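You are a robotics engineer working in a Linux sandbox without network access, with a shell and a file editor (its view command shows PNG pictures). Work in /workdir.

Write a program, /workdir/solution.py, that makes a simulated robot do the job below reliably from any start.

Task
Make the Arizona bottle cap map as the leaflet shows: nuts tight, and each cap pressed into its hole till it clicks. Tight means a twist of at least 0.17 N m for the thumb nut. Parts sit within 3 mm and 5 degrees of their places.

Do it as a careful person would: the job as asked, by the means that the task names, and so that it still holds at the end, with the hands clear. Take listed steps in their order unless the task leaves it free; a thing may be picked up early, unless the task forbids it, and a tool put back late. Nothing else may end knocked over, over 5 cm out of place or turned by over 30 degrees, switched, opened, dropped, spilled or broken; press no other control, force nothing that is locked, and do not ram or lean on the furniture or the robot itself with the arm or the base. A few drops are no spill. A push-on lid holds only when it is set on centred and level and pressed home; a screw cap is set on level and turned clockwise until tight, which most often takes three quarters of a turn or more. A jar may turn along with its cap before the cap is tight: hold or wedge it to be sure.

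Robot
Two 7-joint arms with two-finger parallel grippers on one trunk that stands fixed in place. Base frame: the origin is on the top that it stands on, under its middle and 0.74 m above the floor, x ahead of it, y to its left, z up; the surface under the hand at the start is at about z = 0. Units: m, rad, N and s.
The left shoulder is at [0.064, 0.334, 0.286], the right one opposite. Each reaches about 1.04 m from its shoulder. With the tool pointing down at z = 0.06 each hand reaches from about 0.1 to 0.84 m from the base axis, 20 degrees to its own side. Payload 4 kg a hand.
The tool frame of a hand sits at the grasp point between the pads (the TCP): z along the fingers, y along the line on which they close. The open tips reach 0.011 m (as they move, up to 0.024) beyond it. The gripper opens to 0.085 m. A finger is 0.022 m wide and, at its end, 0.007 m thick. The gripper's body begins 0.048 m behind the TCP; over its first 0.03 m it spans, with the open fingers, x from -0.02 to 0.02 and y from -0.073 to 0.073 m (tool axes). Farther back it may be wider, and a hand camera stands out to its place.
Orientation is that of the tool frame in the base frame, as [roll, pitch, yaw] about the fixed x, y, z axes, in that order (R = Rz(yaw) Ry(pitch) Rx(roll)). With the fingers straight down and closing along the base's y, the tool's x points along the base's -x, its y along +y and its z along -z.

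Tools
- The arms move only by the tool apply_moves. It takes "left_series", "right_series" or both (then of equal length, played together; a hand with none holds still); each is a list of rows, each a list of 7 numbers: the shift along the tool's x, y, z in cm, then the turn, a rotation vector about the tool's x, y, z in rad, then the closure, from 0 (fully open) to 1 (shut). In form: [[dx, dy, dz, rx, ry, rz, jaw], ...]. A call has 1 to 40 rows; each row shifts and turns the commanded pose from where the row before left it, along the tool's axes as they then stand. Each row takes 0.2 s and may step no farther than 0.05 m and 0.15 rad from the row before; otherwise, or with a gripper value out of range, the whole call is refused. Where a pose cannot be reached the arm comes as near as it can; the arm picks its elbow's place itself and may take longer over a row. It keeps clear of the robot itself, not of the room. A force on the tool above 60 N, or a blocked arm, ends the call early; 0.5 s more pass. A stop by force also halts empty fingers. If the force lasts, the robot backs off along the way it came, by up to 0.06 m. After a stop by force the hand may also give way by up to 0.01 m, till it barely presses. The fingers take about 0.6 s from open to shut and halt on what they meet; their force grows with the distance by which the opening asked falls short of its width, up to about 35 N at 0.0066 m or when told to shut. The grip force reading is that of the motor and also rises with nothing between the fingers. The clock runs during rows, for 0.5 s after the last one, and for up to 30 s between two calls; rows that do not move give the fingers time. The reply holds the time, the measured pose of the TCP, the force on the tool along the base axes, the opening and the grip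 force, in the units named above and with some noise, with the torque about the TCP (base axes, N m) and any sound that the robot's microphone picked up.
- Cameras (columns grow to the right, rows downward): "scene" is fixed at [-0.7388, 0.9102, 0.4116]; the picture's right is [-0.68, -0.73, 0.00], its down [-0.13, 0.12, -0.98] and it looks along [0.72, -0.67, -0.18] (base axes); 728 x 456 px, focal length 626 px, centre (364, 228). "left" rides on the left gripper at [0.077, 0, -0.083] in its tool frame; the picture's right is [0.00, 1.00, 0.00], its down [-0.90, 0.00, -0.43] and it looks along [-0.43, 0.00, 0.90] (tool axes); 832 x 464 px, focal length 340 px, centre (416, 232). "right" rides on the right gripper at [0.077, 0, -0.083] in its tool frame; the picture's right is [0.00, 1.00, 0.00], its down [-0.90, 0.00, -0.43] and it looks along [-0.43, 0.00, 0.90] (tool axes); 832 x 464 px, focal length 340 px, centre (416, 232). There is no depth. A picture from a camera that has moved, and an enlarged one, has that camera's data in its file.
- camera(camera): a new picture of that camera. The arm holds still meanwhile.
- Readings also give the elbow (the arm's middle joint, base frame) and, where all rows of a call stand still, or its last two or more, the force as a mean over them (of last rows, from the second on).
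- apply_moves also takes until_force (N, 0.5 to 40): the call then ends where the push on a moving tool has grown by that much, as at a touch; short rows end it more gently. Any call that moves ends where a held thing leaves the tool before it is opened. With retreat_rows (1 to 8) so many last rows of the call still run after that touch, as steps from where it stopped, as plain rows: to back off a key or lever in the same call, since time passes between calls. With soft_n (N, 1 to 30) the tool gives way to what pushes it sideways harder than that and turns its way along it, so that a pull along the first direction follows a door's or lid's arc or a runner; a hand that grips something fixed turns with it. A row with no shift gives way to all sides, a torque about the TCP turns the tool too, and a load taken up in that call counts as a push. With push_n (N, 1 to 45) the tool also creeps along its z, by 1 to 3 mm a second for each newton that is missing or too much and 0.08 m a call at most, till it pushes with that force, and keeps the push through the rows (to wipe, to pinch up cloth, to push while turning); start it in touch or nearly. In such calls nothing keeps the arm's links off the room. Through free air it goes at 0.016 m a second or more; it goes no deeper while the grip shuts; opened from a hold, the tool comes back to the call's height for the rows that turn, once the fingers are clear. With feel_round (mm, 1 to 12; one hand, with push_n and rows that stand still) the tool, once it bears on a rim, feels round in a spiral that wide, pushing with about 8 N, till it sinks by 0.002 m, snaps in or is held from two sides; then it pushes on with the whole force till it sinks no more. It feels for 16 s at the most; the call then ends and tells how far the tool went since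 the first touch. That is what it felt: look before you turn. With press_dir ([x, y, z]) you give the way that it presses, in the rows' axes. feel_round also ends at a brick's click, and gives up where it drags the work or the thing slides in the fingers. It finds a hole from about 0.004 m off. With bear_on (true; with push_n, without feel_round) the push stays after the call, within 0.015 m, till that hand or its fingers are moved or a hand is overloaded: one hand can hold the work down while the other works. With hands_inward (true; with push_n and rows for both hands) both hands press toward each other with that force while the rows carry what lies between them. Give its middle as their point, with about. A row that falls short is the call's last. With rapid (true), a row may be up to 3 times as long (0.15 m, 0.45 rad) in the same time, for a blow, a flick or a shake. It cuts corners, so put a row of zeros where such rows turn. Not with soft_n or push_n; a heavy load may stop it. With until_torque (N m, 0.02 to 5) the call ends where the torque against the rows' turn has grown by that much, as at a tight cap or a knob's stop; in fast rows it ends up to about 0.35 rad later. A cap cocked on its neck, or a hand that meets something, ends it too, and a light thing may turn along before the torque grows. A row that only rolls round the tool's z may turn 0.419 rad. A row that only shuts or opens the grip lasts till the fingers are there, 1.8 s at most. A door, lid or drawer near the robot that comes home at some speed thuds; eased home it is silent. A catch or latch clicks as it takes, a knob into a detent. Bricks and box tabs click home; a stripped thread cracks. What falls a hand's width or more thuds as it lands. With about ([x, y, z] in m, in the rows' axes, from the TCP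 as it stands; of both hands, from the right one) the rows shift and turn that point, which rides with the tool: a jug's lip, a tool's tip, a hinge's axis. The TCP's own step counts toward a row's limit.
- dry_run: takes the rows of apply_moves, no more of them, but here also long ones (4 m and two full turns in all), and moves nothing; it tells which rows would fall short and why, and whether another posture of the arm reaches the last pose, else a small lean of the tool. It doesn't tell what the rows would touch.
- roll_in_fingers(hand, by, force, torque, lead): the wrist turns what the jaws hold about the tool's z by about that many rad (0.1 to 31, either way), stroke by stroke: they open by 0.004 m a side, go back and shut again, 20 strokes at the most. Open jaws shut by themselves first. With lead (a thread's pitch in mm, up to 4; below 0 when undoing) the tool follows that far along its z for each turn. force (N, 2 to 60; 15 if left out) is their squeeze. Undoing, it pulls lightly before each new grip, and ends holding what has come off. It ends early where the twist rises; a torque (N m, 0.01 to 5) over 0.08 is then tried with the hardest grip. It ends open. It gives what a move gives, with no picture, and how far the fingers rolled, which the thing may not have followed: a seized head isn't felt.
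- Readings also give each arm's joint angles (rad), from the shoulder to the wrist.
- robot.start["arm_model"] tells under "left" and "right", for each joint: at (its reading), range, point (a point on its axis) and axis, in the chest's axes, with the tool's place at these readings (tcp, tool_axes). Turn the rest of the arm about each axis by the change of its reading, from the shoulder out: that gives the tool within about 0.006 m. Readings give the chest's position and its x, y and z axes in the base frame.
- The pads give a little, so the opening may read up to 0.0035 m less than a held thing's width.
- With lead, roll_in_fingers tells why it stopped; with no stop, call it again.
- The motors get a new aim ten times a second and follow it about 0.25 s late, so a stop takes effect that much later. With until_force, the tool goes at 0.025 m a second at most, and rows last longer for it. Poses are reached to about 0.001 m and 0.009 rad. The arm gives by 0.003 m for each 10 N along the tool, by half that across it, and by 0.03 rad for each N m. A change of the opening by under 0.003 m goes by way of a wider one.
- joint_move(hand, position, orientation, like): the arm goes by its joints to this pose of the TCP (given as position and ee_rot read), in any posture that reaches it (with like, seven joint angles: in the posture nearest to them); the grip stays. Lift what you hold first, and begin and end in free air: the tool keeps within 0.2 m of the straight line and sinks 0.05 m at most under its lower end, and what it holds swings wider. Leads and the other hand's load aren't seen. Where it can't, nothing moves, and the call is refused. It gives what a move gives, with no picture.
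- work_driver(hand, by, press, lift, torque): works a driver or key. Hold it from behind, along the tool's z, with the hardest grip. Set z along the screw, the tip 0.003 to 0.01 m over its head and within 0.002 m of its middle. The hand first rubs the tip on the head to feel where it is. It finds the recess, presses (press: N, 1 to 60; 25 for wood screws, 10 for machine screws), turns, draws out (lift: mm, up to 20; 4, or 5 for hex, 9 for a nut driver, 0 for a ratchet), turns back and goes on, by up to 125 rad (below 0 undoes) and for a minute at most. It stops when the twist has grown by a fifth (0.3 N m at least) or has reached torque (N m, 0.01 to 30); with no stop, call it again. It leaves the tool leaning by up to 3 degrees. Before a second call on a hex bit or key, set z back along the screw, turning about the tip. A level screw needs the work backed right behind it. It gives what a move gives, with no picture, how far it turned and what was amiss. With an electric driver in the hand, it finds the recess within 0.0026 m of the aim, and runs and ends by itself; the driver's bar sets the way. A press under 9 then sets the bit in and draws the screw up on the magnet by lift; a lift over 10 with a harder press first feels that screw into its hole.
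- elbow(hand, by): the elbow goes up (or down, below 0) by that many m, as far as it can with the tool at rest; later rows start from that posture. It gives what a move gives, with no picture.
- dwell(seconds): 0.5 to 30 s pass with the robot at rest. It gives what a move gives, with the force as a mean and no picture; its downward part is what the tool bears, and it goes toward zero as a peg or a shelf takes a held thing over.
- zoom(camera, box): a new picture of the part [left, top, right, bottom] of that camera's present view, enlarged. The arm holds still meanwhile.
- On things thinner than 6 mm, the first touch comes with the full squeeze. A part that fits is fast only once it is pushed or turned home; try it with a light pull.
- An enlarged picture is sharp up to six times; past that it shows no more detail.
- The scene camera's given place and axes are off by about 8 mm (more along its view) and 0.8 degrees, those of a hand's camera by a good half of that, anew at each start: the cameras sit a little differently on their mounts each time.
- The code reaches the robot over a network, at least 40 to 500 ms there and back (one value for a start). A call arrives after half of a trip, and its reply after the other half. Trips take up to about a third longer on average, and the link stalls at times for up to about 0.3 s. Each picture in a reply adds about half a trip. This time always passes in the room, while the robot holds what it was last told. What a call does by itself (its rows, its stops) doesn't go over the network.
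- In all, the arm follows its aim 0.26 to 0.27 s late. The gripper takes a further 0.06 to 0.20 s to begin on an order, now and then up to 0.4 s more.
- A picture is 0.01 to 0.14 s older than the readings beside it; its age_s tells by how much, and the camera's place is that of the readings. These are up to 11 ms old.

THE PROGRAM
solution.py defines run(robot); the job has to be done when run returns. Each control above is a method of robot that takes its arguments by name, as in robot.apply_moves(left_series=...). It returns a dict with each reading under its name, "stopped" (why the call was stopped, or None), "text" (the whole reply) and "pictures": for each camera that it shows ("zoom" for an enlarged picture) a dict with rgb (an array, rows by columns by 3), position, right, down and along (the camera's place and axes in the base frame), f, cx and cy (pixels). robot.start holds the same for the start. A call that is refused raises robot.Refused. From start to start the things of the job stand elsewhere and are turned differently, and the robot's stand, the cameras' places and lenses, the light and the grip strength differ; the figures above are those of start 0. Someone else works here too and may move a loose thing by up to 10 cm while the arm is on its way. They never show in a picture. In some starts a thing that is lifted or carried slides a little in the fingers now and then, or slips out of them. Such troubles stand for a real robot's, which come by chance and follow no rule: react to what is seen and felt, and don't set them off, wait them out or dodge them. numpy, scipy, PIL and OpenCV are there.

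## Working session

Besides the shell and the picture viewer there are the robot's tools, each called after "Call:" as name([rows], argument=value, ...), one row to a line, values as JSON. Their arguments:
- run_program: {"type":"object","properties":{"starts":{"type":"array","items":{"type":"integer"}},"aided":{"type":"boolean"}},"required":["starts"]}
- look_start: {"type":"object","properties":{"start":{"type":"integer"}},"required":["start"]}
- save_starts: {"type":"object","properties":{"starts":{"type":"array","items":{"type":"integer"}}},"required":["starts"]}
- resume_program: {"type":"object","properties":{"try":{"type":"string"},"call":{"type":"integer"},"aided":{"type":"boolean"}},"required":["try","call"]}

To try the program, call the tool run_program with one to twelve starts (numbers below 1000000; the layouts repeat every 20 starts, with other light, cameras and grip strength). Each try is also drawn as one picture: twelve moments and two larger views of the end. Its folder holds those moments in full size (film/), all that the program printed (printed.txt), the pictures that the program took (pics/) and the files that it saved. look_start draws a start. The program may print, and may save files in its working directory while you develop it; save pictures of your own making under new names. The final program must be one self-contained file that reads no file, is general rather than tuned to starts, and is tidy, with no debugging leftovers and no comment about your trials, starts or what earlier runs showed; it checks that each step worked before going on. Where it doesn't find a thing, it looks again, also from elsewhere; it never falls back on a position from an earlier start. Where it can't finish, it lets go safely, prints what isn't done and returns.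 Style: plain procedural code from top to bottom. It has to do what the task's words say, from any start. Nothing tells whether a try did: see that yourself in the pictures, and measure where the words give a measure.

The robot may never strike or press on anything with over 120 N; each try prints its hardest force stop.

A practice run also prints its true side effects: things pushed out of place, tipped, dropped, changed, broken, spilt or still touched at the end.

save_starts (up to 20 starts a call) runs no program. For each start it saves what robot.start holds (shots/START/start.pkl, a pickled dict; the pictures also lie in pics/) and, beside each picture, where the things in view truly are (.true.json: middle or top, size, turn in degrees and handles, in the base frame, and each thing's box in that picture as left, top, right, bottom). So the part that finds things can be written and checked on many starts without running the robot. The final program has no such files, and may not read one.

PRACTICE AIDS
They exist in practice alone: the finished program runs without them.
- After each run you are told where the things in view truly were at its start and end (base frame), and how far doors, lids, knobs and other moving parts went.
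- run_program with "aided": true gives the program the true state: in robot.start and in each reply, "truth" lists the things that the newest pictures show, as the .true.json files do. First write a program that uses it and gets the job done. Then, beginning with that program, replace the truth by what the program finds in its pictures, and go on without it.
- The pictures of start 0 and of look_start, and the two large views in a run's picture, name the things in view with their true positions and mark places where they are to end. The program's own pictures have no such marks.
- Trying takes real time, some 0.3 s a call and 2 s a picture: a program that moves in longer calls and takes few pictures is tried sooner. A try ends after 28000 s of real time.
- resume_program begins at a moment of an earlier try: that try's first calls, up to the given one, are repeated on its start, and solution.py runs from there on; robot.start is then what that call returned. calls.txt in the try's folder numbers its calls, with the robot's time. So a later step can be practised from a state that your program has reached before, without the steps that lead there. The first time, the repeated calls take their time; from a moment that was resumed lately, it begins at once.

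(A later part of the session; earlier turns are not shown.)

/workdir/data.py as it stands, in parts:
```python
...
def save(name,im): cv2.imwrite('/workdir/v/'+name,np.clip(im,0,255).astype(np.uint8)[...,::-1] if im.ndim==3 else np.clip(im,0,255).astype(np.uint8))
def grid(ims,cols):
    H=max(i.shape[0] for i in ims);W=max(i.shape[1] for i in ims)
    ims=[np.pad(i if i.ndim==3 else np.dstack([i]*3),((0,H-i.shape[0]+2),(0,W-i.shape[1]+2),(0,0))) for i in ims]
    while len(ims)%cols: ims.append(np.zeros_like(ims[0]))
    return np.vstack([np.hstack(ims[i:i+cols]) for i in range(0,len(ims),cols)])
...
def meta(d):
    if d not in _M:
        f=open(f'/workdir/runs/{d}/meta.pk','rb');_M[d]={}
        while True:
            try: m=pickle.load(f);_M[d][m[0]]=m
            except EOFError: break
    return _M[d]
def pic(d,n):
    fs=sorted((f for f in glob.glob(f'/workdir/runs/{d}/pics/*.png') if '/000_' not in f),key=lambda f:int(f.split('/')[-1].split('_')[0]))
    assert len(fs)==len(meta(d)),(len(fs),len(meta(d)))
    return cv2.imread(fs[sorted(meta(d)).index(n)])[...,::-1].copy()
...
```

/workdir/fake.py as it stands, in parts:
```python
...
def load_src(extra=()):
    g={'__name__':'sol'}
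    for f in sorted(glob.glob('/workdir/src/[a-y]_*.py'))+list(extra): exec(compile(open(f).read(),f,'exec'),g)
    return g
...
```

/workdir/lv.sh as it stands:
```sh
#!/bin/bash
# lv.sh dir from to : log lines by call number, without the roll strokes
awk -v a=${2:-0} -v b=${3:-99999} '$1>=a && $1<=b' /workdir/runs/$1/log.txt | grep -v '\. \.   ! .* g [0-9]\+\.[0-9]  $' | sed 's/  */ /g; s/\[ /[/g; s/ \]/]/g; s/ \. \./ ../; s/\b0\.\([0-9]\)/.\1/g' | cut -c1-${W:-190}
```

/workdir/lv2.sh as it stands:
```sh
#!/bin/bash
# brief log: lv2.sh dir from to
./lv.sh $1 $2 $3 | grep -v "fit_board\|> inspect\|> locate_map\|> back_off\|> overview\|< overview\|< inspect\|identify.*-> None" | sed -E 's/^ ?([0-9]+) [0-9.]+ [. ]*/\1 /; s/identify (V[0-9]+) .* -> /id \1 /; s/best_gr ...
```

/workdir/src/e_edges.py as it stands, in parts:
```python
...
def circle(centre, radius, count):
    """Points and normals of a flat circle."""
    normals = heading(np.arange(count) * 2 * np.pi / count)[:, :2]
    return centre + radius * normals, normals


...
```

View /workdir/runs/046_start2032/film.png

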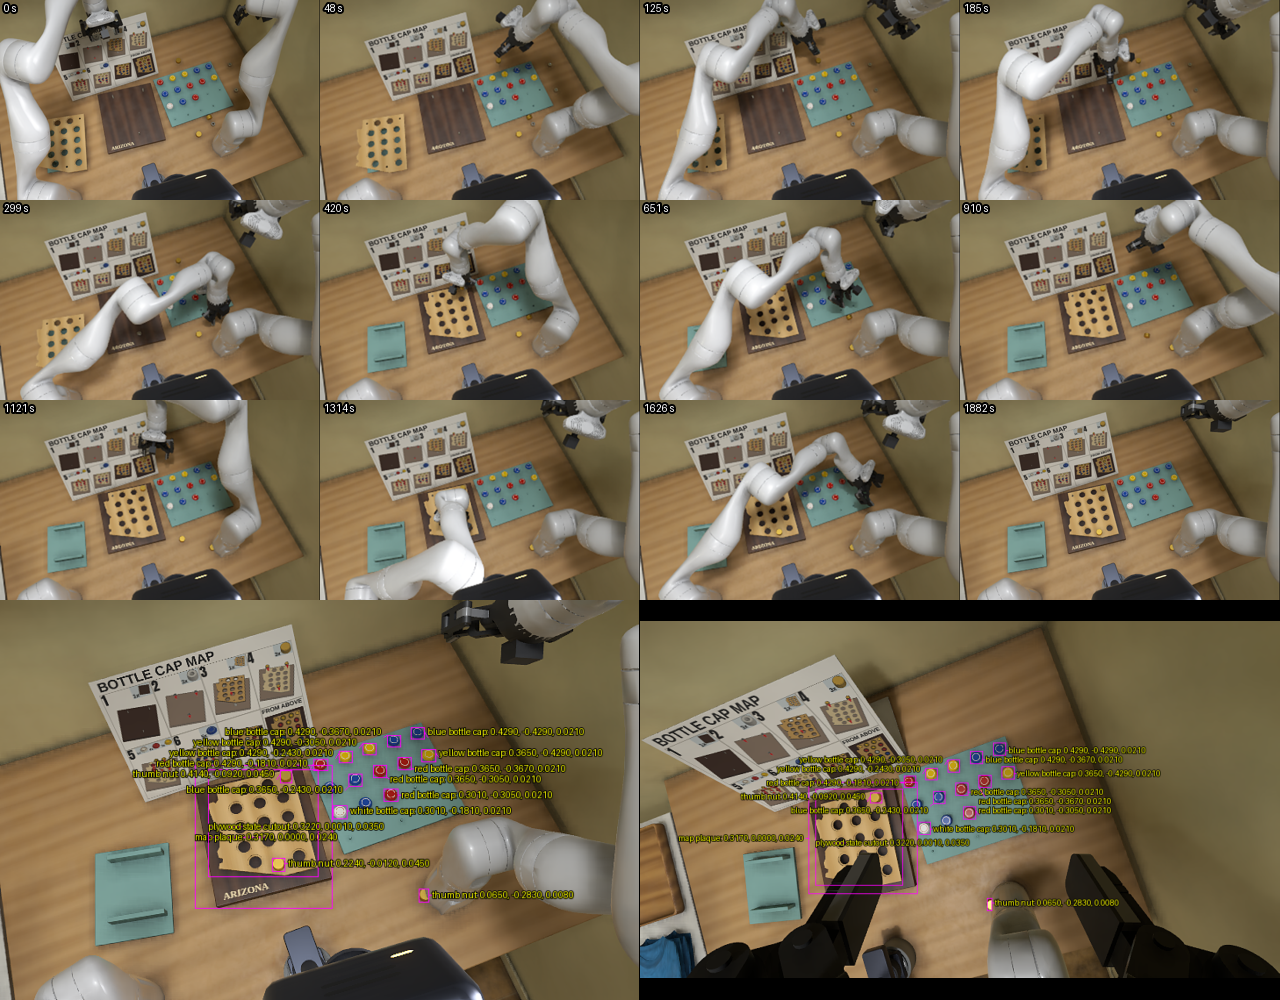

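```bash
cd /workdir && W=140 ./lv2.sh 046_start2032 250 275 | head -30; sed -n '/^250 /,/^275 /p' runs/046_start2032/moves.txt | sed 's/M \[[^]]*\]//; s/ j \[.*\]//' | cut -c1-120; cat > /tmp/a.py <<'E'
from t33 import *; import t33; g=t33.g=load_src()
d='046_start2032'; M=meta(d); ims=[]; c=np.array([.065,-.283,.008]); c0=np.array([.138,-.252,.008])
for n in M:
    if n<100: continue
    _,h,p,st,tr=M[n]; v=g['mounted'](p,st['mount'][h]); u=g['project'](v,c); 
    if 0<u[0]<832 and 0<u[1]<464 and (len(ims)<8 or n>620) and len(ims)<24:
        im=pic(d,n); 
        for q,col in ((c,(0,255,0)),(c0,(255,0,255))): cv2.circle(im,tuple(int(x) for x in np.clip(g['project'](v,q),-999,1999)),3,col,-1)
        im=cv2.resize(im,None,fx=.32,fy=.32,interpolation=cv2.INTER_AREA); cv2.putText(im,str(n),(3,14),0,.5,(0,255,0),1); ims.append(im)
save('a.png',grid(ims,6))
E
./py /tmp/a.py
```

```text
250 > fit_nut nut 2
250 grip plan(left 3.35 lean -15 side 0 [.1413 -.2517 .0305] INDIRECT side) 
255 identify [V255] [.1374 -.2517 .0075] .0060 [nut] nut([.1374 -.2517 .0075] .72) -> nut([.1383 -.2516 .0075] .84) 
260 pick False 
260 grip plan(left 4.56 lean -15 side 45 [.1411 -.2489 .0305] INDIRECT side) 
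264 make_out V264 [.1383 -.2516 .006] .0450 [nut] -> None 
267 make_out V267 [.216 -.16 .0154] .0150 [nut] -> None 
268 make_out V268 [.174 -.104 .0252] .0150 [nut] -> None 
269 make_out V269 [.202 -.23 .0097] .0150 [nut] -> None 
271 make_out V271 [.266 -.148 .0102] .0150 [nut] -> None 
272 make_out V272 [.196 -.084 .0377] .0150 [nut] -> None 
273 make_out V273 [.234 -.118 .0176] .0150 [nut] -> None 
275 make_out V275 [.216 -.44 .0169] .0150 [nut] -> None 
250 568.6 a r 3 p [0.4144, -0.0919, 0.1271] F [0.4, -0.8, 0.2]  w 0.0001 g 26.3  
251 576.8 j r 2 p [0.264, -0.3488, 0.5715] F [0.5, -0.6, -0.7]  w 0.0001 g 27.3  
252 578.0 a l 1 p [0.2003, 0.3649, 0.5675] F [-0.7, -0.4, -0.5]  w 0.0369 g 0.1  
253 581.1 j l 2 p [0.3835, 0.1052, 0.4661] F [0.2, -0.3, 0.1]  w 0.0369 g 0.0  
254 584.5 j l 2 p [0.1414, -0.2519, 0.0899] F [0.1, -1.1, -0.4]  w 0.0369 g 0.1  
256 587.0 a l 2 p [0.1421, -0.2514, 0.0529] F [-0.3, 0.7, -0.2]  w 0.0369 g 0.0  
257 589.5 a l 8 p [0.1423, -0.2518, 0.0305] F [-0.3, -0.1, -0.1]  w 0.0369 g 0.0  
258 590.9 a l 1 p [0.1422, -0.2518, 0.0305] F [1.3, -0.1, -0.1]  w 0.0001 g 27.0  
259 592.4 a l 1 p [0.1422, -0.2518, 0.0305] F [0.0, -0.2, 0.4]  w 0.0370 g 0.0  
260 593.8 a l 3 p [0.1442, -0.2502, 0.09] F [-0.2, -0.6, -0.4]  w 0.0370 g 0.0  
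261 599.0 a l 1 p [0.1441, -0.2506, 0.0901] F [-0.2, 0.2, -0.2]  w 0.0370 g 0.1  
262 602.0 j l 2 p [0.1406, -0.2487, 0.0905] F [0.8, 0.1, 0.2]  w 0.0370 g 0.1  
265 607.3 j l 2 p [0.1755, -0.2142, 0.1943] F [-0.7, 0.7, 0.5]  w 0.0370 g 0.1  
270 613.3 j l 2 p [0.291, -0.1233, 0.1624] F [0.5, -0.5, 0.4]  w 0.0370 g 0.1  
274 624.1 j l 2 p [0.2161, -0.4059, 0.1691] F [-0.7, -0.1, 0.1]  w 0.0370 g 0.1  
276 627.6 j l 2 p [0.223, -0.1511, 0.167] F [-0.4, -0.2, 0.1]  w 0.0370 g 0.1  
284 645.4 j l 2 p [0.2199, -0.2901, 0.137] F [0.0, 0.3, -0.3]  w 0.0370 g 0.0  
287 650.9 j l 2 p [0.2275, -0.295, 0.1579] F [-0.1, 0.1, 0.4]  w 0.0370 g 0.0  
290 656.3 j l 2 p [0.2572, -0.2523, 0.1713] F [0.4, 0.0, -0.2]  w 0.0370 g 0.0  
292 661.9 j l 2 p [0.3718, 0.2586, 0.3253] F [0.0, -0.5, -0.8]  w 0.0370 g 0.0  
293 663.3 a l 1 p [0.3719, 0.2583, 0.3252] F [-0.1, 0.0, 0.4]  w 0.0853 g 0.0  
295 675.0 j l 2 p [0.3643, 0.1115, 0.3448] F [0.5, -0.1, 0.1]  w 0.0853 g 0.1  
297 682.4 j l 2 p [0.2405, -0.061, 0.3171] F [0.1, -0.2, 0.5]  w 0.0853 g 0.2  
299 686.8 j l 2 p [0.1999, 0.3645, 0.5676] F [0.6, 0.5, 0.0]  w 0.0853 g 0.1  
300 691.4 j r 2 p [0.408, -0.2398, 0.3276] F [0.5, -0.1, 0.5]  w 0.0001 g 26.4  
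301 693.1 a r 1 p [0.408, -0.2399, 0.3277] F [0.0, -0.8, 0.4]  w 0.0850 g 0.1  
303 703.0 j r 2 p [0.3827, -0.2273, 0.3222] F [0.3, 0.2, 0.5]  w 0.0850 g 0.0  
305 707.1 j r 2 p [0.4115, -0.4536, 0.1703] F [-0.1, 0.0, 0.5]  w 0.0850 g 0.0  
308 712.6 j r 2 p [0.4541, -0.1725, 0.1606] F [-0.5, 0.6, 0.7]  w 0.0850 g 0.0  
313 719.3 j r 2 p [0.2142, -0.1597, 0.1714] F [-0.4, -0.1, 0.1]  w 0.0850 g 0.0  
320 729.0 j r 2 p [0.4128, 0.0023, 0.183] F [-0.6, -0.3, 0.5]  w 0.0850 g 0.1  
329 740.2 j r 2 p [0.1797, 0.0689, 0.1806] F [0.6, 0.1, 0.1]  w 0.0850 g 0.1  
334 749.5 j r 2 p [0.2643, -0.3485, 0.5719] F [-0.1, -0.2, 0.4]  w 0.0850 g 0.0  
335 752.3 j l 2 p [0.3637, 0.119, 0.467] F [-0.1, 0.0, 0.1]  w 0.0853 g 0.0  
336 755.7 j l 2 p [0.1493, -0.2461, 0.1395] F [-0.1, -0.1, 0.4]  w 0.0853 g 0.1  
338 759.6 a l 1 p [0.1498, -0.2461, 0.1398] F [-0.4, 0.3, -0.2]  w 0.0378 g 0.1  
339 770.5 j l 2 p [0.1947, -0.3254, 0.0898] F [0.0, -0.5, -0.1]  w 0.0378 g 0.0  
341 773.1 a l 2 p [0.1953, -0.3235, 0.0527] F [0.1, 0.3, -0.2]  w 0.0378 g 0.1  
342 774.1 a l 1 p [0.1954, -0.3263, 0.053] F [0.1, 0.5, 0.0]  w 0.0378 g 0.1  
343 775.1 a l 1 p [0.1957, -0.3253, 0.0524] F [-0.7, -0.4, 0.1]  w 0.0378 g 0.0  
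344 776.2 a l 1 p [0.1959, -0.3255, 0.0534] F [-1.0, 0.1, 0.1]  w 0.0378 g 0.0  
345 778.6 a l 8 p [0.1956, -0.3263, 0.0306] F [0.7, 0.0, -0.9]  w 0.0378 g 0.0  
346 779.7 a l 1 p [0.196, -0.3256, 0.0315] F [0.1, 0.0, -0.3]  w 0.0378 g 0.0  
347 780.9 a l 1 p [0.1959, -0.3255, 0.0313] F [0.7, -0.4, 0.1]  w 0.0249 g 32.4  
348 782.8 a l 5 p [0.1959, -0.3257, 0.044] F [-0.2, 0.1, 0.0]  w 0.0249 g 32.5  
349 784.2 a l 3 p [0.1969, -0.3246, 0.0912] F [0.5, 0.8, -1.4]  w 0.0249 g 32.9  
351 794.5 j l 2 p [0.1643, -0.2107, 0.0884] F [0.2, -0.4, -0.7]  w 0.0249 g 32.6  
352 795.7 a l 2 p [0.1642, -0.2102, 0.0434] F [0.2, -0.1, -0.4]  w 0.0249 g 33.2  
353 796.8 a l 1 p [0.1647, -0.2115, 0.0424] F [0.7, -0.9, -1.1]  w 0.0249 g 32.6  
354 797.8 a l 1 p [0.1652, -0.2101, 0.0425] F [0.0, 0.1, 0.8]  w 0.0249 g 32.4  
355 800.8 a l 11 p [0.1653, -0.2103, 0.0291] F [0.8, -0.1, 1.3]  w 0.0249 g 32.8  
356 802.1 a l 1 p [0.1651, -0.2099, 0.0286] F [-0.1, -0.9, -0.6]  w 0.0345 g 0.1  
357 803.5 a l 3 p [0.165, -0.2091, 0.0887] F [0.2, -0.1, -0.1]  w 0.0345 g 0.2  
358 806.3 j l 2 p [0.1853, -0.2226, 0.1581] F [-0.4, 0.0, -0.7]  w 0.0345 g 0.1  
360 812.2 j l 2 p [0.1581, -0.1962, 0.111] F [0.6, -0.4, -0.1]  w 0.0345 g 0.1  
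362 816.4 j l 2 p [0.2001, -0.1788, 0.194] F [-0.7, -0.6, -0.2]  w 0.0345 g 0.1  
368 824.2 j l 2 p [0.1944, -0.0428, 0.132] F [0.3, -0.6, 0.5]  w 0.0345 g 0.1  
372 830.8 j l 2 p [0.337, -0.1236, 0.1619] F [-0.6, 0.0, -0.3]  w 0.0345 g 0.0  
374 839.2 j l 2 p [0.216, -0.406, 0.1691] F [0.0, 0.7, -0.2]  w 0.0345 g 0.0  
376 843.0 j l 2 p [0.2206, -0.283, 0.1508] F [0.5, -0.1, 0.0]  w 0.0345 g 0.0  
377 845.6 j l 2 p [0.1116, -0.1757, 0.1586] F [1.0, -0.1, -0.6]  w 0.0345 g 0.1  
384 858.5 j l 2 p [0.12, -0.1454, 0.1578] F [-0.6, 0.6, -0.1]  w 0.0345 g 0.1  
388 865.8 j l 2 p [0.1815, -0.1961, 0.1672] F [0.2, -0.4, 0.3]  w 0.0345 g 0.1  
391 870.8 j l 2 p [0.2415, -0.1961, 0.1674] F [0.6, -0.5, 0.4]  w 0.0345 g 0.1  
393 876.6 j l 2 p [0.3732, 0.2574, 0.3237] F [1.0, 0.0, 0.3]  w 0.0345 g 0.1  
394 878.0 a l 1 p [0.3734, 0.2573, 0.3235] F [0.3, 0.8, -0.6]  w 0.0847 g 0.1  
396 889.7 j l 2 p [0.37, 0.099, 0.3443] F [-0.6, 0.3, 0.7]  w 0.0847 g 0.0  
398 897.1 j l 2 p [0.2354, -0.066, 0.3214] F [0.3, 0.0, 0.1]  w 0.0847 g 0.1  
400 901.4 j l 2 p [0.1996, 0.365, 0.5678] F [-0.1, 0.6, 0.6]  w 0.0847 g 0.0  
401 910.3 j r 2 p [0.3989, -0.2529, 0.3288] F [0.8, 0.7, 0.4]  w 0.0850 g 0.0  
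403 920.1 j r 2 p [0.3671, -0.235, 0.3193] F [-0.2, -0.1, 0.0]  w 0.0850 g 0.1  
405 923.9 j r 2 p [0.4868, -0.1815, 0.1648] F [0.3, 0.9, 0.4]  w 0.0850 g 0.0  
410 932.3 j r 2 p [0.2159, -0.4452, 0.1726] F [0.2, 0.2, 0.2]  w 0.0850 g 0.1  
412 937.4 j r 2 p [0.2453, -0.1767, 0.1672] F [0.2, 0.4, 0.2]  w 0.0850 g 0.0  
419 947.1 j r 2 p [0.4125, 0.0022, 0.1825] F [0.9, 0.6, -0.2]  w 0.0850 g 0.1  
429 959.5 j r 2 p [0.1792, 0.0713, 0.1806] F [0.6, -0.2, -0.7]  w 0.0850 g 0.0  
434 966.3 j r 2 p [0.275, -0.1081, 0.1814] F [-0.2, -0.4, -0.2]  w 0.0850 g 0.1  
436 972.2 j r 2 p [0.2647, -0.3494, 0.5718] F [-0.3, -0.3, 0.9]  w 0.0850 g 0.1  
437 973.9 a l 1 p [0.2008, 0.3647, 0.5678] F [0.2, -0.7, 0.2]  w 0.0375 g 0.0  
438 977.2 j l 2 p [0.4182, 0.1069, 0.3897] F [0.7, -0.3, 0.5]  w 0.0375 g 0.0  
439 980.3 j l 2 p [0.1465, -0.1985, 0.0905] F [-0.3, -0.5, -0.4]  w 0.0375 g 0.1  
441 982.8 a l 2 p [0.1452, -0.2008, 0.0533] F [0.8, 1.0, 0.9]  w 0.0375 g 0.0  
442 983.9 a l 1 p [0.1462, -0.1987, 0.0546] F [0.3, -0.3, -0.8]  w 0.0375 g 0.1  
443 984.9 a l 1 p [0.1469, -0.199, 0.0531] F [0.5, -0.5, -0.1]  w 0.0375 g 0.1  
444 986.0 a l 1 p [0.1469, -0.1991, 0.0534] F [0.2, 0.1, 0.3]  w 0.0375 g 0.1  
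445 987.0 a l 1 p [0.1464, -0.1988, 0.0534] F [-0.5, -0.3, 0.2]  w 0.0375 g 0.1  
446 989.4 a l 8 p [0.1464, -0.1986, 0.031] F [-0.2, -0.3, 0.7]  w 0.0375 g 0.0  
447 990.9 a l 1 p [0.1464, -0.1986, 0.0308] F [0.6, 0.2, 0.2]  w 0.0247 g 32.9  
448 992.7 a l 5 p [0.1472, -0.1984, 0.043] F [0.2, -0.1, -1.2]  w 0.0247 g 32.4  
449 994.1 a l 3 p [0.1469, -0.1985, 0.093] F [-0.1, 0.1, -1.0]  w 0.0247 g 32.5  
451 1006.5 j l 2 p [0.1534, -0.1787, 0.0866] F [0.1, 1.1, -1.0]  w 0.0247 g 32.8  
452 1007.7 a l 2 p [0.1522, -0.1784, 0.0388] F [-0.7, -0.1, -0.1]  w 0.0247 g 32.8  
453 1009.5 a l 1 p [0.1535, -0.1796, 0.0379] F [-0.6, 1.5, -1.1]  w 0.0247 g 32.3  
454 1010.6 a l 1 p [0.1537, -0.1789, 0.0389] F [0.1, -0.4, -0.3]  w 0.0247 g 32.4  
455 1013.4 a l 10 p [0.1532, -0.1789, 0.0251] F [-1.1, 0.8, 2.1]  w 0.0247 g 32.5  
456 1015.2 a l 1 p [0.1534, -0.1791, 0.0245] F [1.2, -0.4, 0.4]  w 0.0342 g 0.1  
457 1016.6 a l 3 p [0.1542, -0.1802, 0.0841] F [0.1, 1.1, 0.0]  w 0.0342 g 0.0  
458 1018.5 j l 2 p [0.1695, -0.1911, 0.1577] F [-0.2, 0.1, -1.1]  w 0.0342 g 0.0  
460 1022.1 j l 2 p [0.131, -0.1696, 0.201] F [0.3, -0.9, 0.1]  w 0.0342 g 0.1  
464 1026.9 j l 2 p [0.2074, -0.1814, 0.1672] F [0.3, -0.2, -0.3]  w 0.0342 g 0.0  
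467 1031.8 j l 2 p [0.4437, 0.0673, 0.1627] F [-0.5, -1.1, -0.4]  w 0.0342 g 0.0  
470 1036.3 j l 2 p [0.3207, -0.014, 0.1986] F [0.2, -0.8, 0.7]  w 0.0342 g 0.1  
472 1040.2 j l 2 p [0.1637, 0.0813, 0.1802] F [-0.3, 0.0, 0.0]  w 0.0342 g 0.0  
475 1046.1 j l 2 p [0.1699, -0.1575, 0.1576] F [0.1, 0.2, -0.3]  w 0.0342 g 0.0  
482 1057.9 j l 2 p [0.1754, -0.21, 0.1577] F [-0.2, -0.8, 0.5]  w 0.0342 g 0.1  
486 1064.8 j l 2 p [0.0787, -0.1141, 0.1613] F [-0.3, -0.1, 0.2]  w 0.0342 g 0.1  
489 1072.5 j l 2 p [0.36, 0.2511, 0.3314] F [-0.6, -0.6, 0.0]  w 0.0342 g 0.0  
490 1074.0 a l 1 p [0.3601, 0.2508, 0.3312] F [-0.6, 0.9, 0.2]  w 0.0847 g 0.0  
492 1085.8 j l 2 p [0.3545, 0.1009, 0.3466] F [-0.8, -0.2, 0.3]  w 0.0847 g 0.0  
494 1093.2 j l 2 p [0.2254, -0.069, 0.3254] F [-0.2, 0.5, 0.4]  w 0.0847 g 0.0  
496 1097.5 j l 2 p [0.1998, 0.3648, 0.5673] F [-0.2, -0.1, -0.2]  w 0.0847 g 0.0  
497 1105.8 j r 2 p [0.4081, -0.2382, 0.3241] F [0.4, 0.9, 0.3]  w 0.0850 g 0.0  
499 1115.8 j r 2 p [0.3791, -0.2295, 0.3287] F [-0.6, 0.1, -0.1]  w 0.0850 g 0.0  
501 1119.7 j r 2 p [0.4872, -0.1814, 0.1643] F [-0.5, -0.5, -0.2]  w 0.0850 g 0.0  
506 1128.2 j r 2 p [0.2154, -0.4449, 0.1719] F [0.2, 0.1, -0.4]  w 0.0850 g 0.0  
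508 1133.3 j r 2 p [0.2447, -0.1771, 0.1674] F [0.4, 0.3, -0.9]  w 0.0850 g 0.0  
515 1142.9 j r 2 p [0.4133, 0.0023, 0.1834] F [-0.1, 0.4, -0.1]  w 0.0850 g 0.1  
524 1154.2 j r 2 p [0.1787, 0.0717, 0.1808] F [-0.5, 0.0, -0.4]  w 0.0850 g 0.0  
529 1161.1 j r 2 p [0.277, -0.1084, 0.1821] F [-0.7, 0.4, 0.0]  w 0.0850 g 0.0  
531 1167.0 j r 2 p [0.208, -0.3975, 0.1675] F [-0.6, 0.8, -0.6]  w 0.0850 g 0.1  
533 1172.0 j r 2 p [0.2645, -0.3489, 0.5713] F [-0.4, 0.0, -0.1]  w 0.0850 g 0.1  
534 1173.8 a l 1 p [0.2002, 0.3649, 0.5674] F [0.6, -0.2, -0.3]  w 0.0370 g 0.0  
535 1177.2 j l 2 p [0.3963, 0.1496, 0.4455] F [-1.0, -0.4, 0.7]  w 0.0370 g 0.0  
536 1181.2 j l 2 p [0.1427, -0.1754, 0.0879] F [0.3, -0.4, -0.5]  w 0.0370 g 0.0  
538 1183.8 a l 2 p [0.1434, -0.1753, 0.0505] F [-0.6, 0.5, -0.4]  w 0.0370 g 0.0  
539 1184.8 a l 1 p [0.144, -0.1763, 0.0502] F [-0.2, -0.2, -0.5]  w 0.0370 g 0.1  
540 1185.8 a l 1 p [0.1431, -0.1766, 0.0514] F [-0.2, 0.6, 0.2]  w 0.0370 g 0.0  
541 1186.9 a l 1 p [0.1434, -0.1765, 0.0503] F [0.2, 0.1, 0.0]  w 0.0370 g 0.0  
542 1189.3 a l 8 p [0.1429, -0.1768, 0.0285] F [-0.1, -0.2, 0.6]  w 0.0370 g 0.0  
543 1190.3 a l 1 p [0.1433, -0.1759, 0.0288] F [0.8, -0.5, 0.3]  w 0.0370 g 0.1  
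544 1191.4 a l 1 p [0.1438, -0.1766, 0.0288] F [0.1, -0.4, 0.3]  w 0.0370 g 0.0  
545 1192.5 a l 1 p [0.1429, -0.1759, 0.028] F [0.7, 0.9, -0.1]  w 0.0370 g 0.0  
546 1194.0 a l 1 p [0.143, -0.1759, 0.0281] F [-0.1, 0.4, -0.3]  w 0.0249 g 33.0  
547 1195.6 a l 4 p [0.1433, -0.1761, 0.0414] F [0.0, -0.2, -1.0]  w 0.0249 g 32.8  
548 1197.0 a l 3 p [0.1434, -0.1754, 0.0889] F [0.3, -0.2, -1.3]  w 0.0249 g 32.4  
549 1201.5 j l 2 p [0.2247, -0.0101, 0.1118] F [-0.3, -0.1, -0.5]  w 0.0249 g 32.6  
552 1203.6 a l 1 p [0.2216, -0.0113, 0.0835] F [0.5, 0.0, -0.6]  w 0.0249 g 33.1  
553 1204.6 a l 1 p [0.2231, -0.0106, 0.0836] F [0.5, 0.3, -0.8]  w 0.0249 g 32.7  
554 1205.7 a l 1 p [0.2232, -0.0112, 0.0831] F [0.1, 0.2, -0.1]  w 0.0249 g 32.8  
556 1207.3 a l 1 p [0.2234, -0.0118, 0.0778] F [0.0, -0.2, -1.3]  w 0.0249 g 33.0  
557 1209.3 a l 16 p [0.2232, -0.0119, 0.0721] F [-1.4, 0.1, -0.5]  w 0.0249 g 32.7 stopped in row 6 (left hand): the for
558 1210.3 a l 1 p [0.2232, -0.0119, 0.0721] F [-3.2, -1.1, -0.3]  w 0.0249 g 32.7  
559 1211.9 a l 1 p [0.2233, -0.0119, 0.0721] F [-1.5, -0.9, -0.4]  w 0.0249 g 11.9  
560 1215.6 a l 13 p [0.2241, -0.0132, 0.072] F [-3.5, 1.2, -4.3]  w 0.0243 g 10.7  
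561 1217.7 a l 1 p [0.2243, -0.0133, 0.072] F [0.1, 0.7, 0.3]  w 0.0344 g 0.0  
562 1221.4 a l 9 p [0.2239, -0.0129, 0.0671] F [-0.2, 0.3, 1.0]  w 0.0344 g 0.1  
563 1222.6 a l 1 p [0.2248, -0.0126, 0.0672] F [0.5, -0.2, 0.6]  w 0.0242 g 9.9  
564 1226.1 a l 13 p [0.2241, -0.013, 0.0668] F [0.1, -3.3, 0.8]  w 0.0242 g 9.4  
565 1227.4 a l 1 p [0.2245, -0.0128, 0.0672] F [0.6, -0.5, 1.2]  w 0.0341 g 0.0  
566 1230.8 a l 9 p [0.2237, -0.0133, 0.0672] F [-0.3, -1.0, 0.5]  w 0.0341 g 0.1  
567 1232.1 a l 1 p [0.2242, -0.0131, 0.0668] F [0.0, -3.7, 0.2]  w 0.0248 g 12.9  
568 1235.6 a l 13 p [0.2237, -0.0122, 0.0658] F [-0.6, 0.3, 0.5]  w 0.0248 g 12.0  
569 1237.0 a l 1 p [0.2237, -0.0122, 0.0658] F [0.2, -0.1, -0.4]  w 0.0329 g 0.0  
570 1240.5 a l 9 p [0.2236, -0.0134, 0.0679] F [-0.8, -0.8, -1.0]  w 0.0329 g 0.0  
571 1241.7 a l 1 p [0.2235, -0.0127, 0.0678] F [-1.1, 1.1, 1.6]  w 0.0249 g 8.1  
572 1246.0 a l 13 p [0.224, -0.0122, 0.0667] F [0.7, -0.5, -3.0]  w 0.0244 g 8.5  
573 1248.0 a l 1 p [0.2241, -0.0124, 0.0678] F [0.5, 0.4, -0.4]  w 0.0340 g 0.1  
574 1251.6 a l 9 p [0.2244, -0.0124, 0.0662] F [0.2, 0.3, 0.0]  w 0.0340 g 0.2  
575 1253.1 a l 1 p [0.2243, -0.012, 0.0661] F [-0.1, -0.1, -0.3]  w 0.0252 g 12.3  
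576 1256.6 a l 13 p [0.2236, -0.0112, 0.0655] F [-2.4, 2.6, -0.3]  w 0.0252 g 13.0  
577 1258.1 a l 1 p [0.225, -0.012, 0.066] F [-0.1, -0.5, 0.4]  w 0.0332 g 0.0  
578 1261.6 a l 9 p [0.2237, -0.0122, 0.0669] F [0.8, 0.6, 0.1]  w 0.0332 g 0.1  
579 1262.9 a l 1 p [0.2236, -0.0114, 0.0678] F [-1.3, 1.6, 0.4]  w 0.0248 g 8.9  
580 1266.4 a l 13 p [0.2241, -0.0112, 0.0665] F [0.0, 4.7, 0.3]  w 0.0248 g 8.0  
581 1268.5 a l 1 p [0.2242, -0.0115, 0.0665] F [0.6, -0.3, -0.1]  w 0.0340 g 0.1  
582 1272.1 a l 9 p [0.2251, -0.0125, 0.0674] F [-0.1, -0.8, 0.1]  w 0.0340 g 0.1  
583 1273.3 a l 1 p [0.2236, -0.0117, 0.0672] F [-2.0, 1.5, 0.5]  w 0.0248 g 12.8  
584 1276.9 a l 13 p [0.2244, -0.0119, 0.0662] F [-0.9, 0.6, 0.5]  w 0.0248 g 12.3  
585 1278.1 a l 1 p [0.2244, -0.0119, 0.0676] F [1.0, 0.2, -0.7]  w 0.0336 g 0.1  
586 1281.7 a l 9 p [0.2248, -0.0127, 0.0661] F [0.3, 0.0, 0.6]  w 0.0336 g 0.1  
587 1283.0 a l 1 p [0.2241, -0.0124, 0.0665] F [-1.9, 1.1, 0.7]  w 0.0247 g 7.5  
588 1286.5 a l 13 p [0.2247, -0.0121, 0.0655] F [1.1, 3.0, 0.1]  w 0.0247 g 9.4  
589 1287.8 a l 1 p [0.2244, -0.0129, 0.0671] F [-0.4, -0.1, 0.3]  w 0.0341 g 0.1  
590 1292.0 a l 9 p [0.2243, -0.0117, 0.0658] F [0.3, -0.1, 0.7]  w 0.0341 g 0.1  
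591 1293.2 a l 1 p [0.2245, -0.0121, 0.0659] F [1.4, -2.7, 0.1]  w 0.0248 g 12.6  
592 1297.5 a l 13 p [0.2242, -0.0115, 0.0652] F [0.4, 1.9, 1.1]  w 0.0248 g 12.8  
593 1299.5 a l 1 p [0.2241, -0.0125, 0.0658] F [-0.2, 0.2, -0.2]  w 0.0332 g 0.0  
594 1303.0 a l 9 p [0.2238, -0.0122, 0.0663] F [-0.2, 0.4, -0.4]  w 0.0332 g 0.1  
595 1304.4 a l 1 p [0.2244, -0.0121, 0.0659] F [0.4, -0.6, 0.1]  w 0.0246 g 9.1  
596 1308.7 a l 13 p [0.2241, -0.012, 0.0652] F [-0.6, -0.4, -2.7]  w 0.0246 g 8.2  
597 1310.7 a l 1 p [0.224, -0.0118, 0.0659] F [0.2, -0.4, -0.2]  w 0.0342 g 0.0  
598 1314.4 a l 9 p [0.2245, -0.0129, 0.0672] F [0.4, 0.6, -0.1]  w 0.0342 g 0.1  
599 1315.6 a l 1 p [0.2239, -0.0121, 0.0674] F [-2.4, 0.8, 0.2]  w 0.0245 g 9.0  
600 1318.3 a l 13 p [0.2242, -0.0121, 0.0671] F [-0.9, 0.9, 1.6]  w 0.0245 g 9.3 stopped in row 9 (left hand): the torqu
601 1319.5 a l 1 p [0.2243, -0.0121, 0.0671] F [-0.2, 0.5, 0.1]  w 0.0341 g 0.0  
602 1321.9 a l 6 p [0.2241, -0.0122, 0.0665] F [0.5, -0.4, -0.7]  w 0.0341 g 0.1  
603 1323.2 a l 1 p [0.2243, -0.0118, 0.0666] F [-2.2, 1.1, 1.8]  w 0.0249 g 33.5  
604 1325.6 a l 33 p [0.2243, -0.0118, 0.0666] F [-0.5, 0.0, 0.3]  w 0.0249 g 32.5 stopped in row 5 (left hand): the torq
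605 1326.9 a l 1 p [0.2243, -0.0118, 0.0665] F [-0.7, -0.2, 0.3]  w 0.0340 g 0.0  
606 1327.9 a l 1 p [0.2242, -0.012, 0.0668] F [0.7, 0.1, -0.2]  w 0.0340 g 0.1  
607 1329.7 a l 1 p [0.2243, -0.0118, 0.0667] F [1.2, -0.2, 0.2]  w 0.0247 g 33.1  
608 1338.5 a l 33 p [0.2249, -0.0117, 0.0663] F [1.1, -1.0, -0.4]  w 0.0247 g 33.2 stopped in row 24 (left hand): the to
609 1340.3 a l 1 p [0.2247, -0.0116, 0.0663] F [-0.5, -0.2, -0.4]  w 0.0334 g 0.0  
610 1341.6 a l 2 p [0.2248, -0.012, 0.067] F [-0.4, 0.2, 0.0]  w 0.0334 g 0.0  
611 1343.2 a l 1 p [0.225, -0.0118, 0.0668] F [-0.4, -0.4, -1.6]  w 0.0364 g 0.1  
612 1344.6 a l 3 p [0.2254, -0.0109, 0.117] F [-0.3, -0.3, -0.4]  w 0.0364 g 0.0  
614 1346.6 a l 1 p [0.2255, -0.0109, 0.1165] F [0.4, 0.2, -0.2]  w 0.0000 g 23.2  
615 1347.8 a l 2 p [0.224, -0.0097, 0.0857] F [0.3, -0.5, 0.7]  w 0.0000 g 23.3  
616 1348.9 a l 1 p [0.2247, -0.0111, 0.085] F [0.8, -0.2, 1.1]  w 0.0000 g 23.6  
617 1351.9 a l 13 p [0.2243, -0.0124, 0.0767] F [0.2, -0.1, 1.5]  w 0.0000 g 23.4 stopped in row 11 (left hand): the for
618 1353.4 a l 3 p [0.2243, -0.0122, 0.1268] F [-0.4, -0.3, -0.3]  w 0.0000 g 24.0  
619 1357.7 j l 2 p [0.4287, 0.0466, 0.201] F [-0.3, 0.5, 0.4]  w 0.0000 g 24.2  
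621 1367.5 j l 2 p [0.3575, 0.2411, 0.3223] F [0.7, -0.6, -0.6]  w 0.0000 g 23.8  
622 1369.2 a l 1 p [0.3575, 0.2411, 0.3221] F [-0.2, 0.2, -0.2]  w 0.0855 g 0.1  
624 1381.0 j l 2 p [0.3614, 0.0946, 0.3319] F [0.5, 0.2, -0.6]  w 0.0855 g 0.0  
626 1388.6 j l 2 p [0.2246, -0.0566, 0.3114] F [0.9, -0.4, 0.2]  w 0.0855 g 0.0  
628 1392.8 j l 2 p [0.1999, 0.3654, 0.5675] F [0.4, 0.4, 0.4]  w 0.0855 g 0.1  
629 1402.0 j r 2 p [0.4085, -0.2376, 0.3322] F [-0.1, -1.0, -0.3]  w 0.0850 g 0.0  
631 1412.0 j r 2 p [0.3829, -0.2228, 0.3162] F [0.6, 0.6, -0.1]  w 0.0850 g 0.1  
633 1416.0 j r 2 p [0.4129, -0.4515, 0.1716] F [-0.4, 0.0, -0.3]  w 0.0850 g 0.0  
636 1421.5 j r 2 p [0.454, -0.1725, 0.1608] F [-0.3, -0.4, 1.1]  w 0.0850 g 0.2  
641 1428.3 j r 2 p [0.2146, -0.1602, 0.1709] F [-0.5, -0.4, -0.4]  w 0.0850 g 0.0  
648 1438.2 j r 2 p [0.4149, 0.0039, 0.1805] F [0.0, 0.1, -0.3]  w 0.0850 g 0.0  
656 1449.2 j r 2 p [0.1786, 0.0712, 0.1805] F [0.2, 0.4, 0.1]  w 0.0850 g 0.1  
662 1460.1 j r 2 p [0.2644, -0.3493, 0.5717] F [-0.3, -0.2, 0.4]  w 0.0850 g 0.0  
663 1462.3 j l 2 p [0.3225, 0.2356, 0.5175] F [0.1, -0.3, 0.6]  w 0.0855 g 0.0  
664 1466.3 j l 2 p [0.1491, -0.2463, 0.1395] F [0.2, -0.5, -0.1]  w 0.0855 g 0.1  
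666 1470.5 j l 2 p [0.3583, -0.2806, 0.1678] F [0.1, 0.2, 0.3]  w 0.0855 g 0.1  
689 1514.6 j l 2 p [0.4637, -0.2721, 0.1676] F [0.5, -0.8, 0.4]  w 0.0855 g 0.0  
696 1528.5 j l 2 p [0.3042, -0.2023, 0.1679] F [-0.1, 0.4, 0.8]  w 0.0855 g 0.1  
701 1539.8 j l 2 p [0.2738, -0.3648, 0.1461] F [0.7, -0.1, 0.2]  w 0.0855 g 0.0  
707 1550.9 j l 2 p [0.1883, -0.2453, 0.1583] F [-0.1, 0.1, 0.2]  w 0.0855 g 0.1  
710 1556.6 j l 2 p [0.3595, -0.1248, 0.177] F [-0.7, 0.2, -0.5]  w 0.0855 g 0.0  
713 1563.8 j l 2 p [0.4437, -0.0739, 0.1104] F [-0.2, -0.6, 0.3]  w 0.0855 g 0.1  
716 1571.7 j l 2 p [0.4545, -0.4005, 0.1364] F [-0.1, 0.2, 0.6]  w 0.0855 g 0.1  
719 1576.8 j l 2 p [0.5143, -0.3404, 0.1367] F [0.8, -0.5, 1.0]  w 0.0855 g 0.1  
721 1582.4 j l 2 p [0.179, -0.1248, 0.158] F [-0.6, 0.2, 0.6]  w 0.0855 g 0.1  
724 1587.9 j l 2 p [0.2461, -0.2757, 0.1522] F [-0.2, 0.6, -0.8]  w 0.0855 g 0.0  
725 1590.4 j l 2 p [0.3569, -0.4637, 0.136] F [0.3, 0.1, -0.4]  w 0.0855 g 0.0  
728 1600.1 j l 2 p [0.5454, -0.2879, 0.1577] F [0.5, 0.4, 0.3]  w 0.0855 g 0.1  
734 1611.2 j l 2 p [0.2918, -0.0954, 0.196] F [-0.5, -1.2, -0.9]  w 0.0855 g 0.0  
740 1625.5 j l 2 p [0.2136, -0.4258, 0.1368] F [0.0, -0.8, 0.2]  w 0.0855 g 0.1  
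746 1636.7 j l 2 p [0.4545, -0.4603, 0.1366] F [-1.0, 0.4, 0.4]  w 0.0855 g 0.0  
749 1643.8 j l 2 p [0.4057, -0.2325, 0.1606] F [0.5, -0.9, 0.3]  w 0.0855 g 0.1  
750 1646.4 j l 2 p [0.0695, -0.1597, 0.1575] F [-0.1, -0.3, 0.3]  w 0.0855 g 0.0  
756 1656.7 j l 2 p [0.1713, -0.1869, 0.2139] F [-0.2, 0.1, 0.4]  w 0.0855 g 0.0  
757 1661.4 j l 2 p [0.5525, -0.4034, 0.1363] F [0.4, -0.4, -0.5]  w 0.0855 g 0.3  
759 1667.9 j l 2 p [0.5383, -0.3253, 0.0685] F [-0.1, 0.6, 0.8]  w 0.0855 g 0.0  
760 1672.2 j l 2 p [0.5501, -0.3052, 0.1367] F [-0.6, -0.1, -0.6]  w 0.0855 g 0.0  
765 1682.3 j l 2 p [0.3683, -0.0144, 0.1959] F [-0.1, -0.7, -0.2]  w 0.0855 g 0.1  
771 1694.8 j l 2 p [0.2007, 0.365, 0.5678] F [-0.1, -0.5, 0.9]  w 0.0855 g 0.0  
772 1700.7 j r 2 p [0.1043, -0.5228, 0.2704] F [0.0, 0.3, 0.0]  w 0.0850 g 0.1  
773 1706.5 j r 2 p [-0.0251, -0.4588, 0.228] F [-0.3, -0.1, 0.6]  w 0.0850 g 0.1  
777 1716.9 j r 2 p [0.1414, -0.4365, 0.2712] F [0.4, 0.4, -0.7]  w 0.0850 g 0.0  
778 1722.8 j r 2 p [0.2446, -0.0223, 0.1956] F [-0.1, -0.2, 0.2]  w 0.0850 g 0.0  
788 1741.9 j r 2 p [0.5744, -0.512, 0.158] F [0.1, 0.0, -0.1]  w 0.0850 g 0.0  
791 1749.8 j r 2 p [0.1277, -0.0562, 0.1579] F [-0.1, -0.1, 0.0]  w 0.0850 g 0.0  
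797 1760.4 j r 2 p [0.3224, -0.0493, 0.1757] F [0.7, 0.0, 0.4]  w 0.0850 g 0.0  
798 1764.3 j r 2 p [0.601, -0.494, 0.1575] F [0.4, -0.8, 0.1]  w 0.0850 g 0.0  
800 1769.0 j r 2 p [0.505, -0.1725, 0.1648] F [0.3, 0.9, 0.4]  w 0.0850 g 0.0  
801 1773.7 j r 2 p [0.035, -0.1253, 0.1618] F [0.2, -0.2, 0.2]  w 0.0850 g 0.1  
803 1779.4 j r 2 p [0.4455, 0.0216, 0.1776] F [-0.3, -0.2, -0.5]  w 0.0850 g 0.0  
806 1787.1 j r 2 p [0.1421, -0.5167, 0.2101] F [0.1, -0.2, -0.3]  w 0.0850 g 0.0  
808 1792.0 j r 2 p [0.3562, -0.3113, 0.172] F [0.0, 0.0, -0.3]  w 0.0850 g 0.1  
809 1795.1 j r 2 p [0.2443, 0.0977, 0.1776] F [-0.2, -0.8, -0.3]  w 0.0850 g 0.0  
816 1809.9 j r 2 p [0.0519, 0.0852, 0.1573] F [-0.3, -0.1, -1.5]  w 0.0850 g 0.1  
821 1819.7 j r 2 p [0.4559, 0.1755, 0.1616] F [0.7, -0.8, -0.4]  w 0.0850 g 0.1  
824 1825.6 j r 2 p [0.179, 0.1997, 0.1578] F [-0.4, 0.7, 0.0]  w 0.0850 g 0.1  
830 1836.8 j r 2 p [0.3341, 0.2358, 0.1996] F [-0.1, -1.3, -0.5]  w 0.0850 g 0.0  
838 1851.7 j r 2 p [0.2137, 0.2612, 0.1957] F [-1.0, -0.1, -0.2]  w 0.0850 g 0.1  
841 1861.3 j r 2 p [0.1154, 0.2129, 0.1369] F [-0.8, 0.1, 0.1]  w 0.0850 g 0.0  
843 1867.3 j r 2 p [0.233, 0.221, 0.0956] F [1.1, -0.6, -0.2]  w 0.0850 g 0.0  
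844 1873.2 j r 2 p [0.4903, 0.2708, 0.1579] F [-0.8, 0.4, 0.6]  w 0.0850 g 0.0  
847 1878.7 j r 2 p [0.583, 0.0207, 0.3545] F [0.7, -0.4, -1.0]  w 0.0850 g 0.1  
848 1882.1 j r 2 p [0.264, -0.3489, 0.5715] F [-0.3, -0.5, 0.4]  w 0.0850 g 0.0  
```

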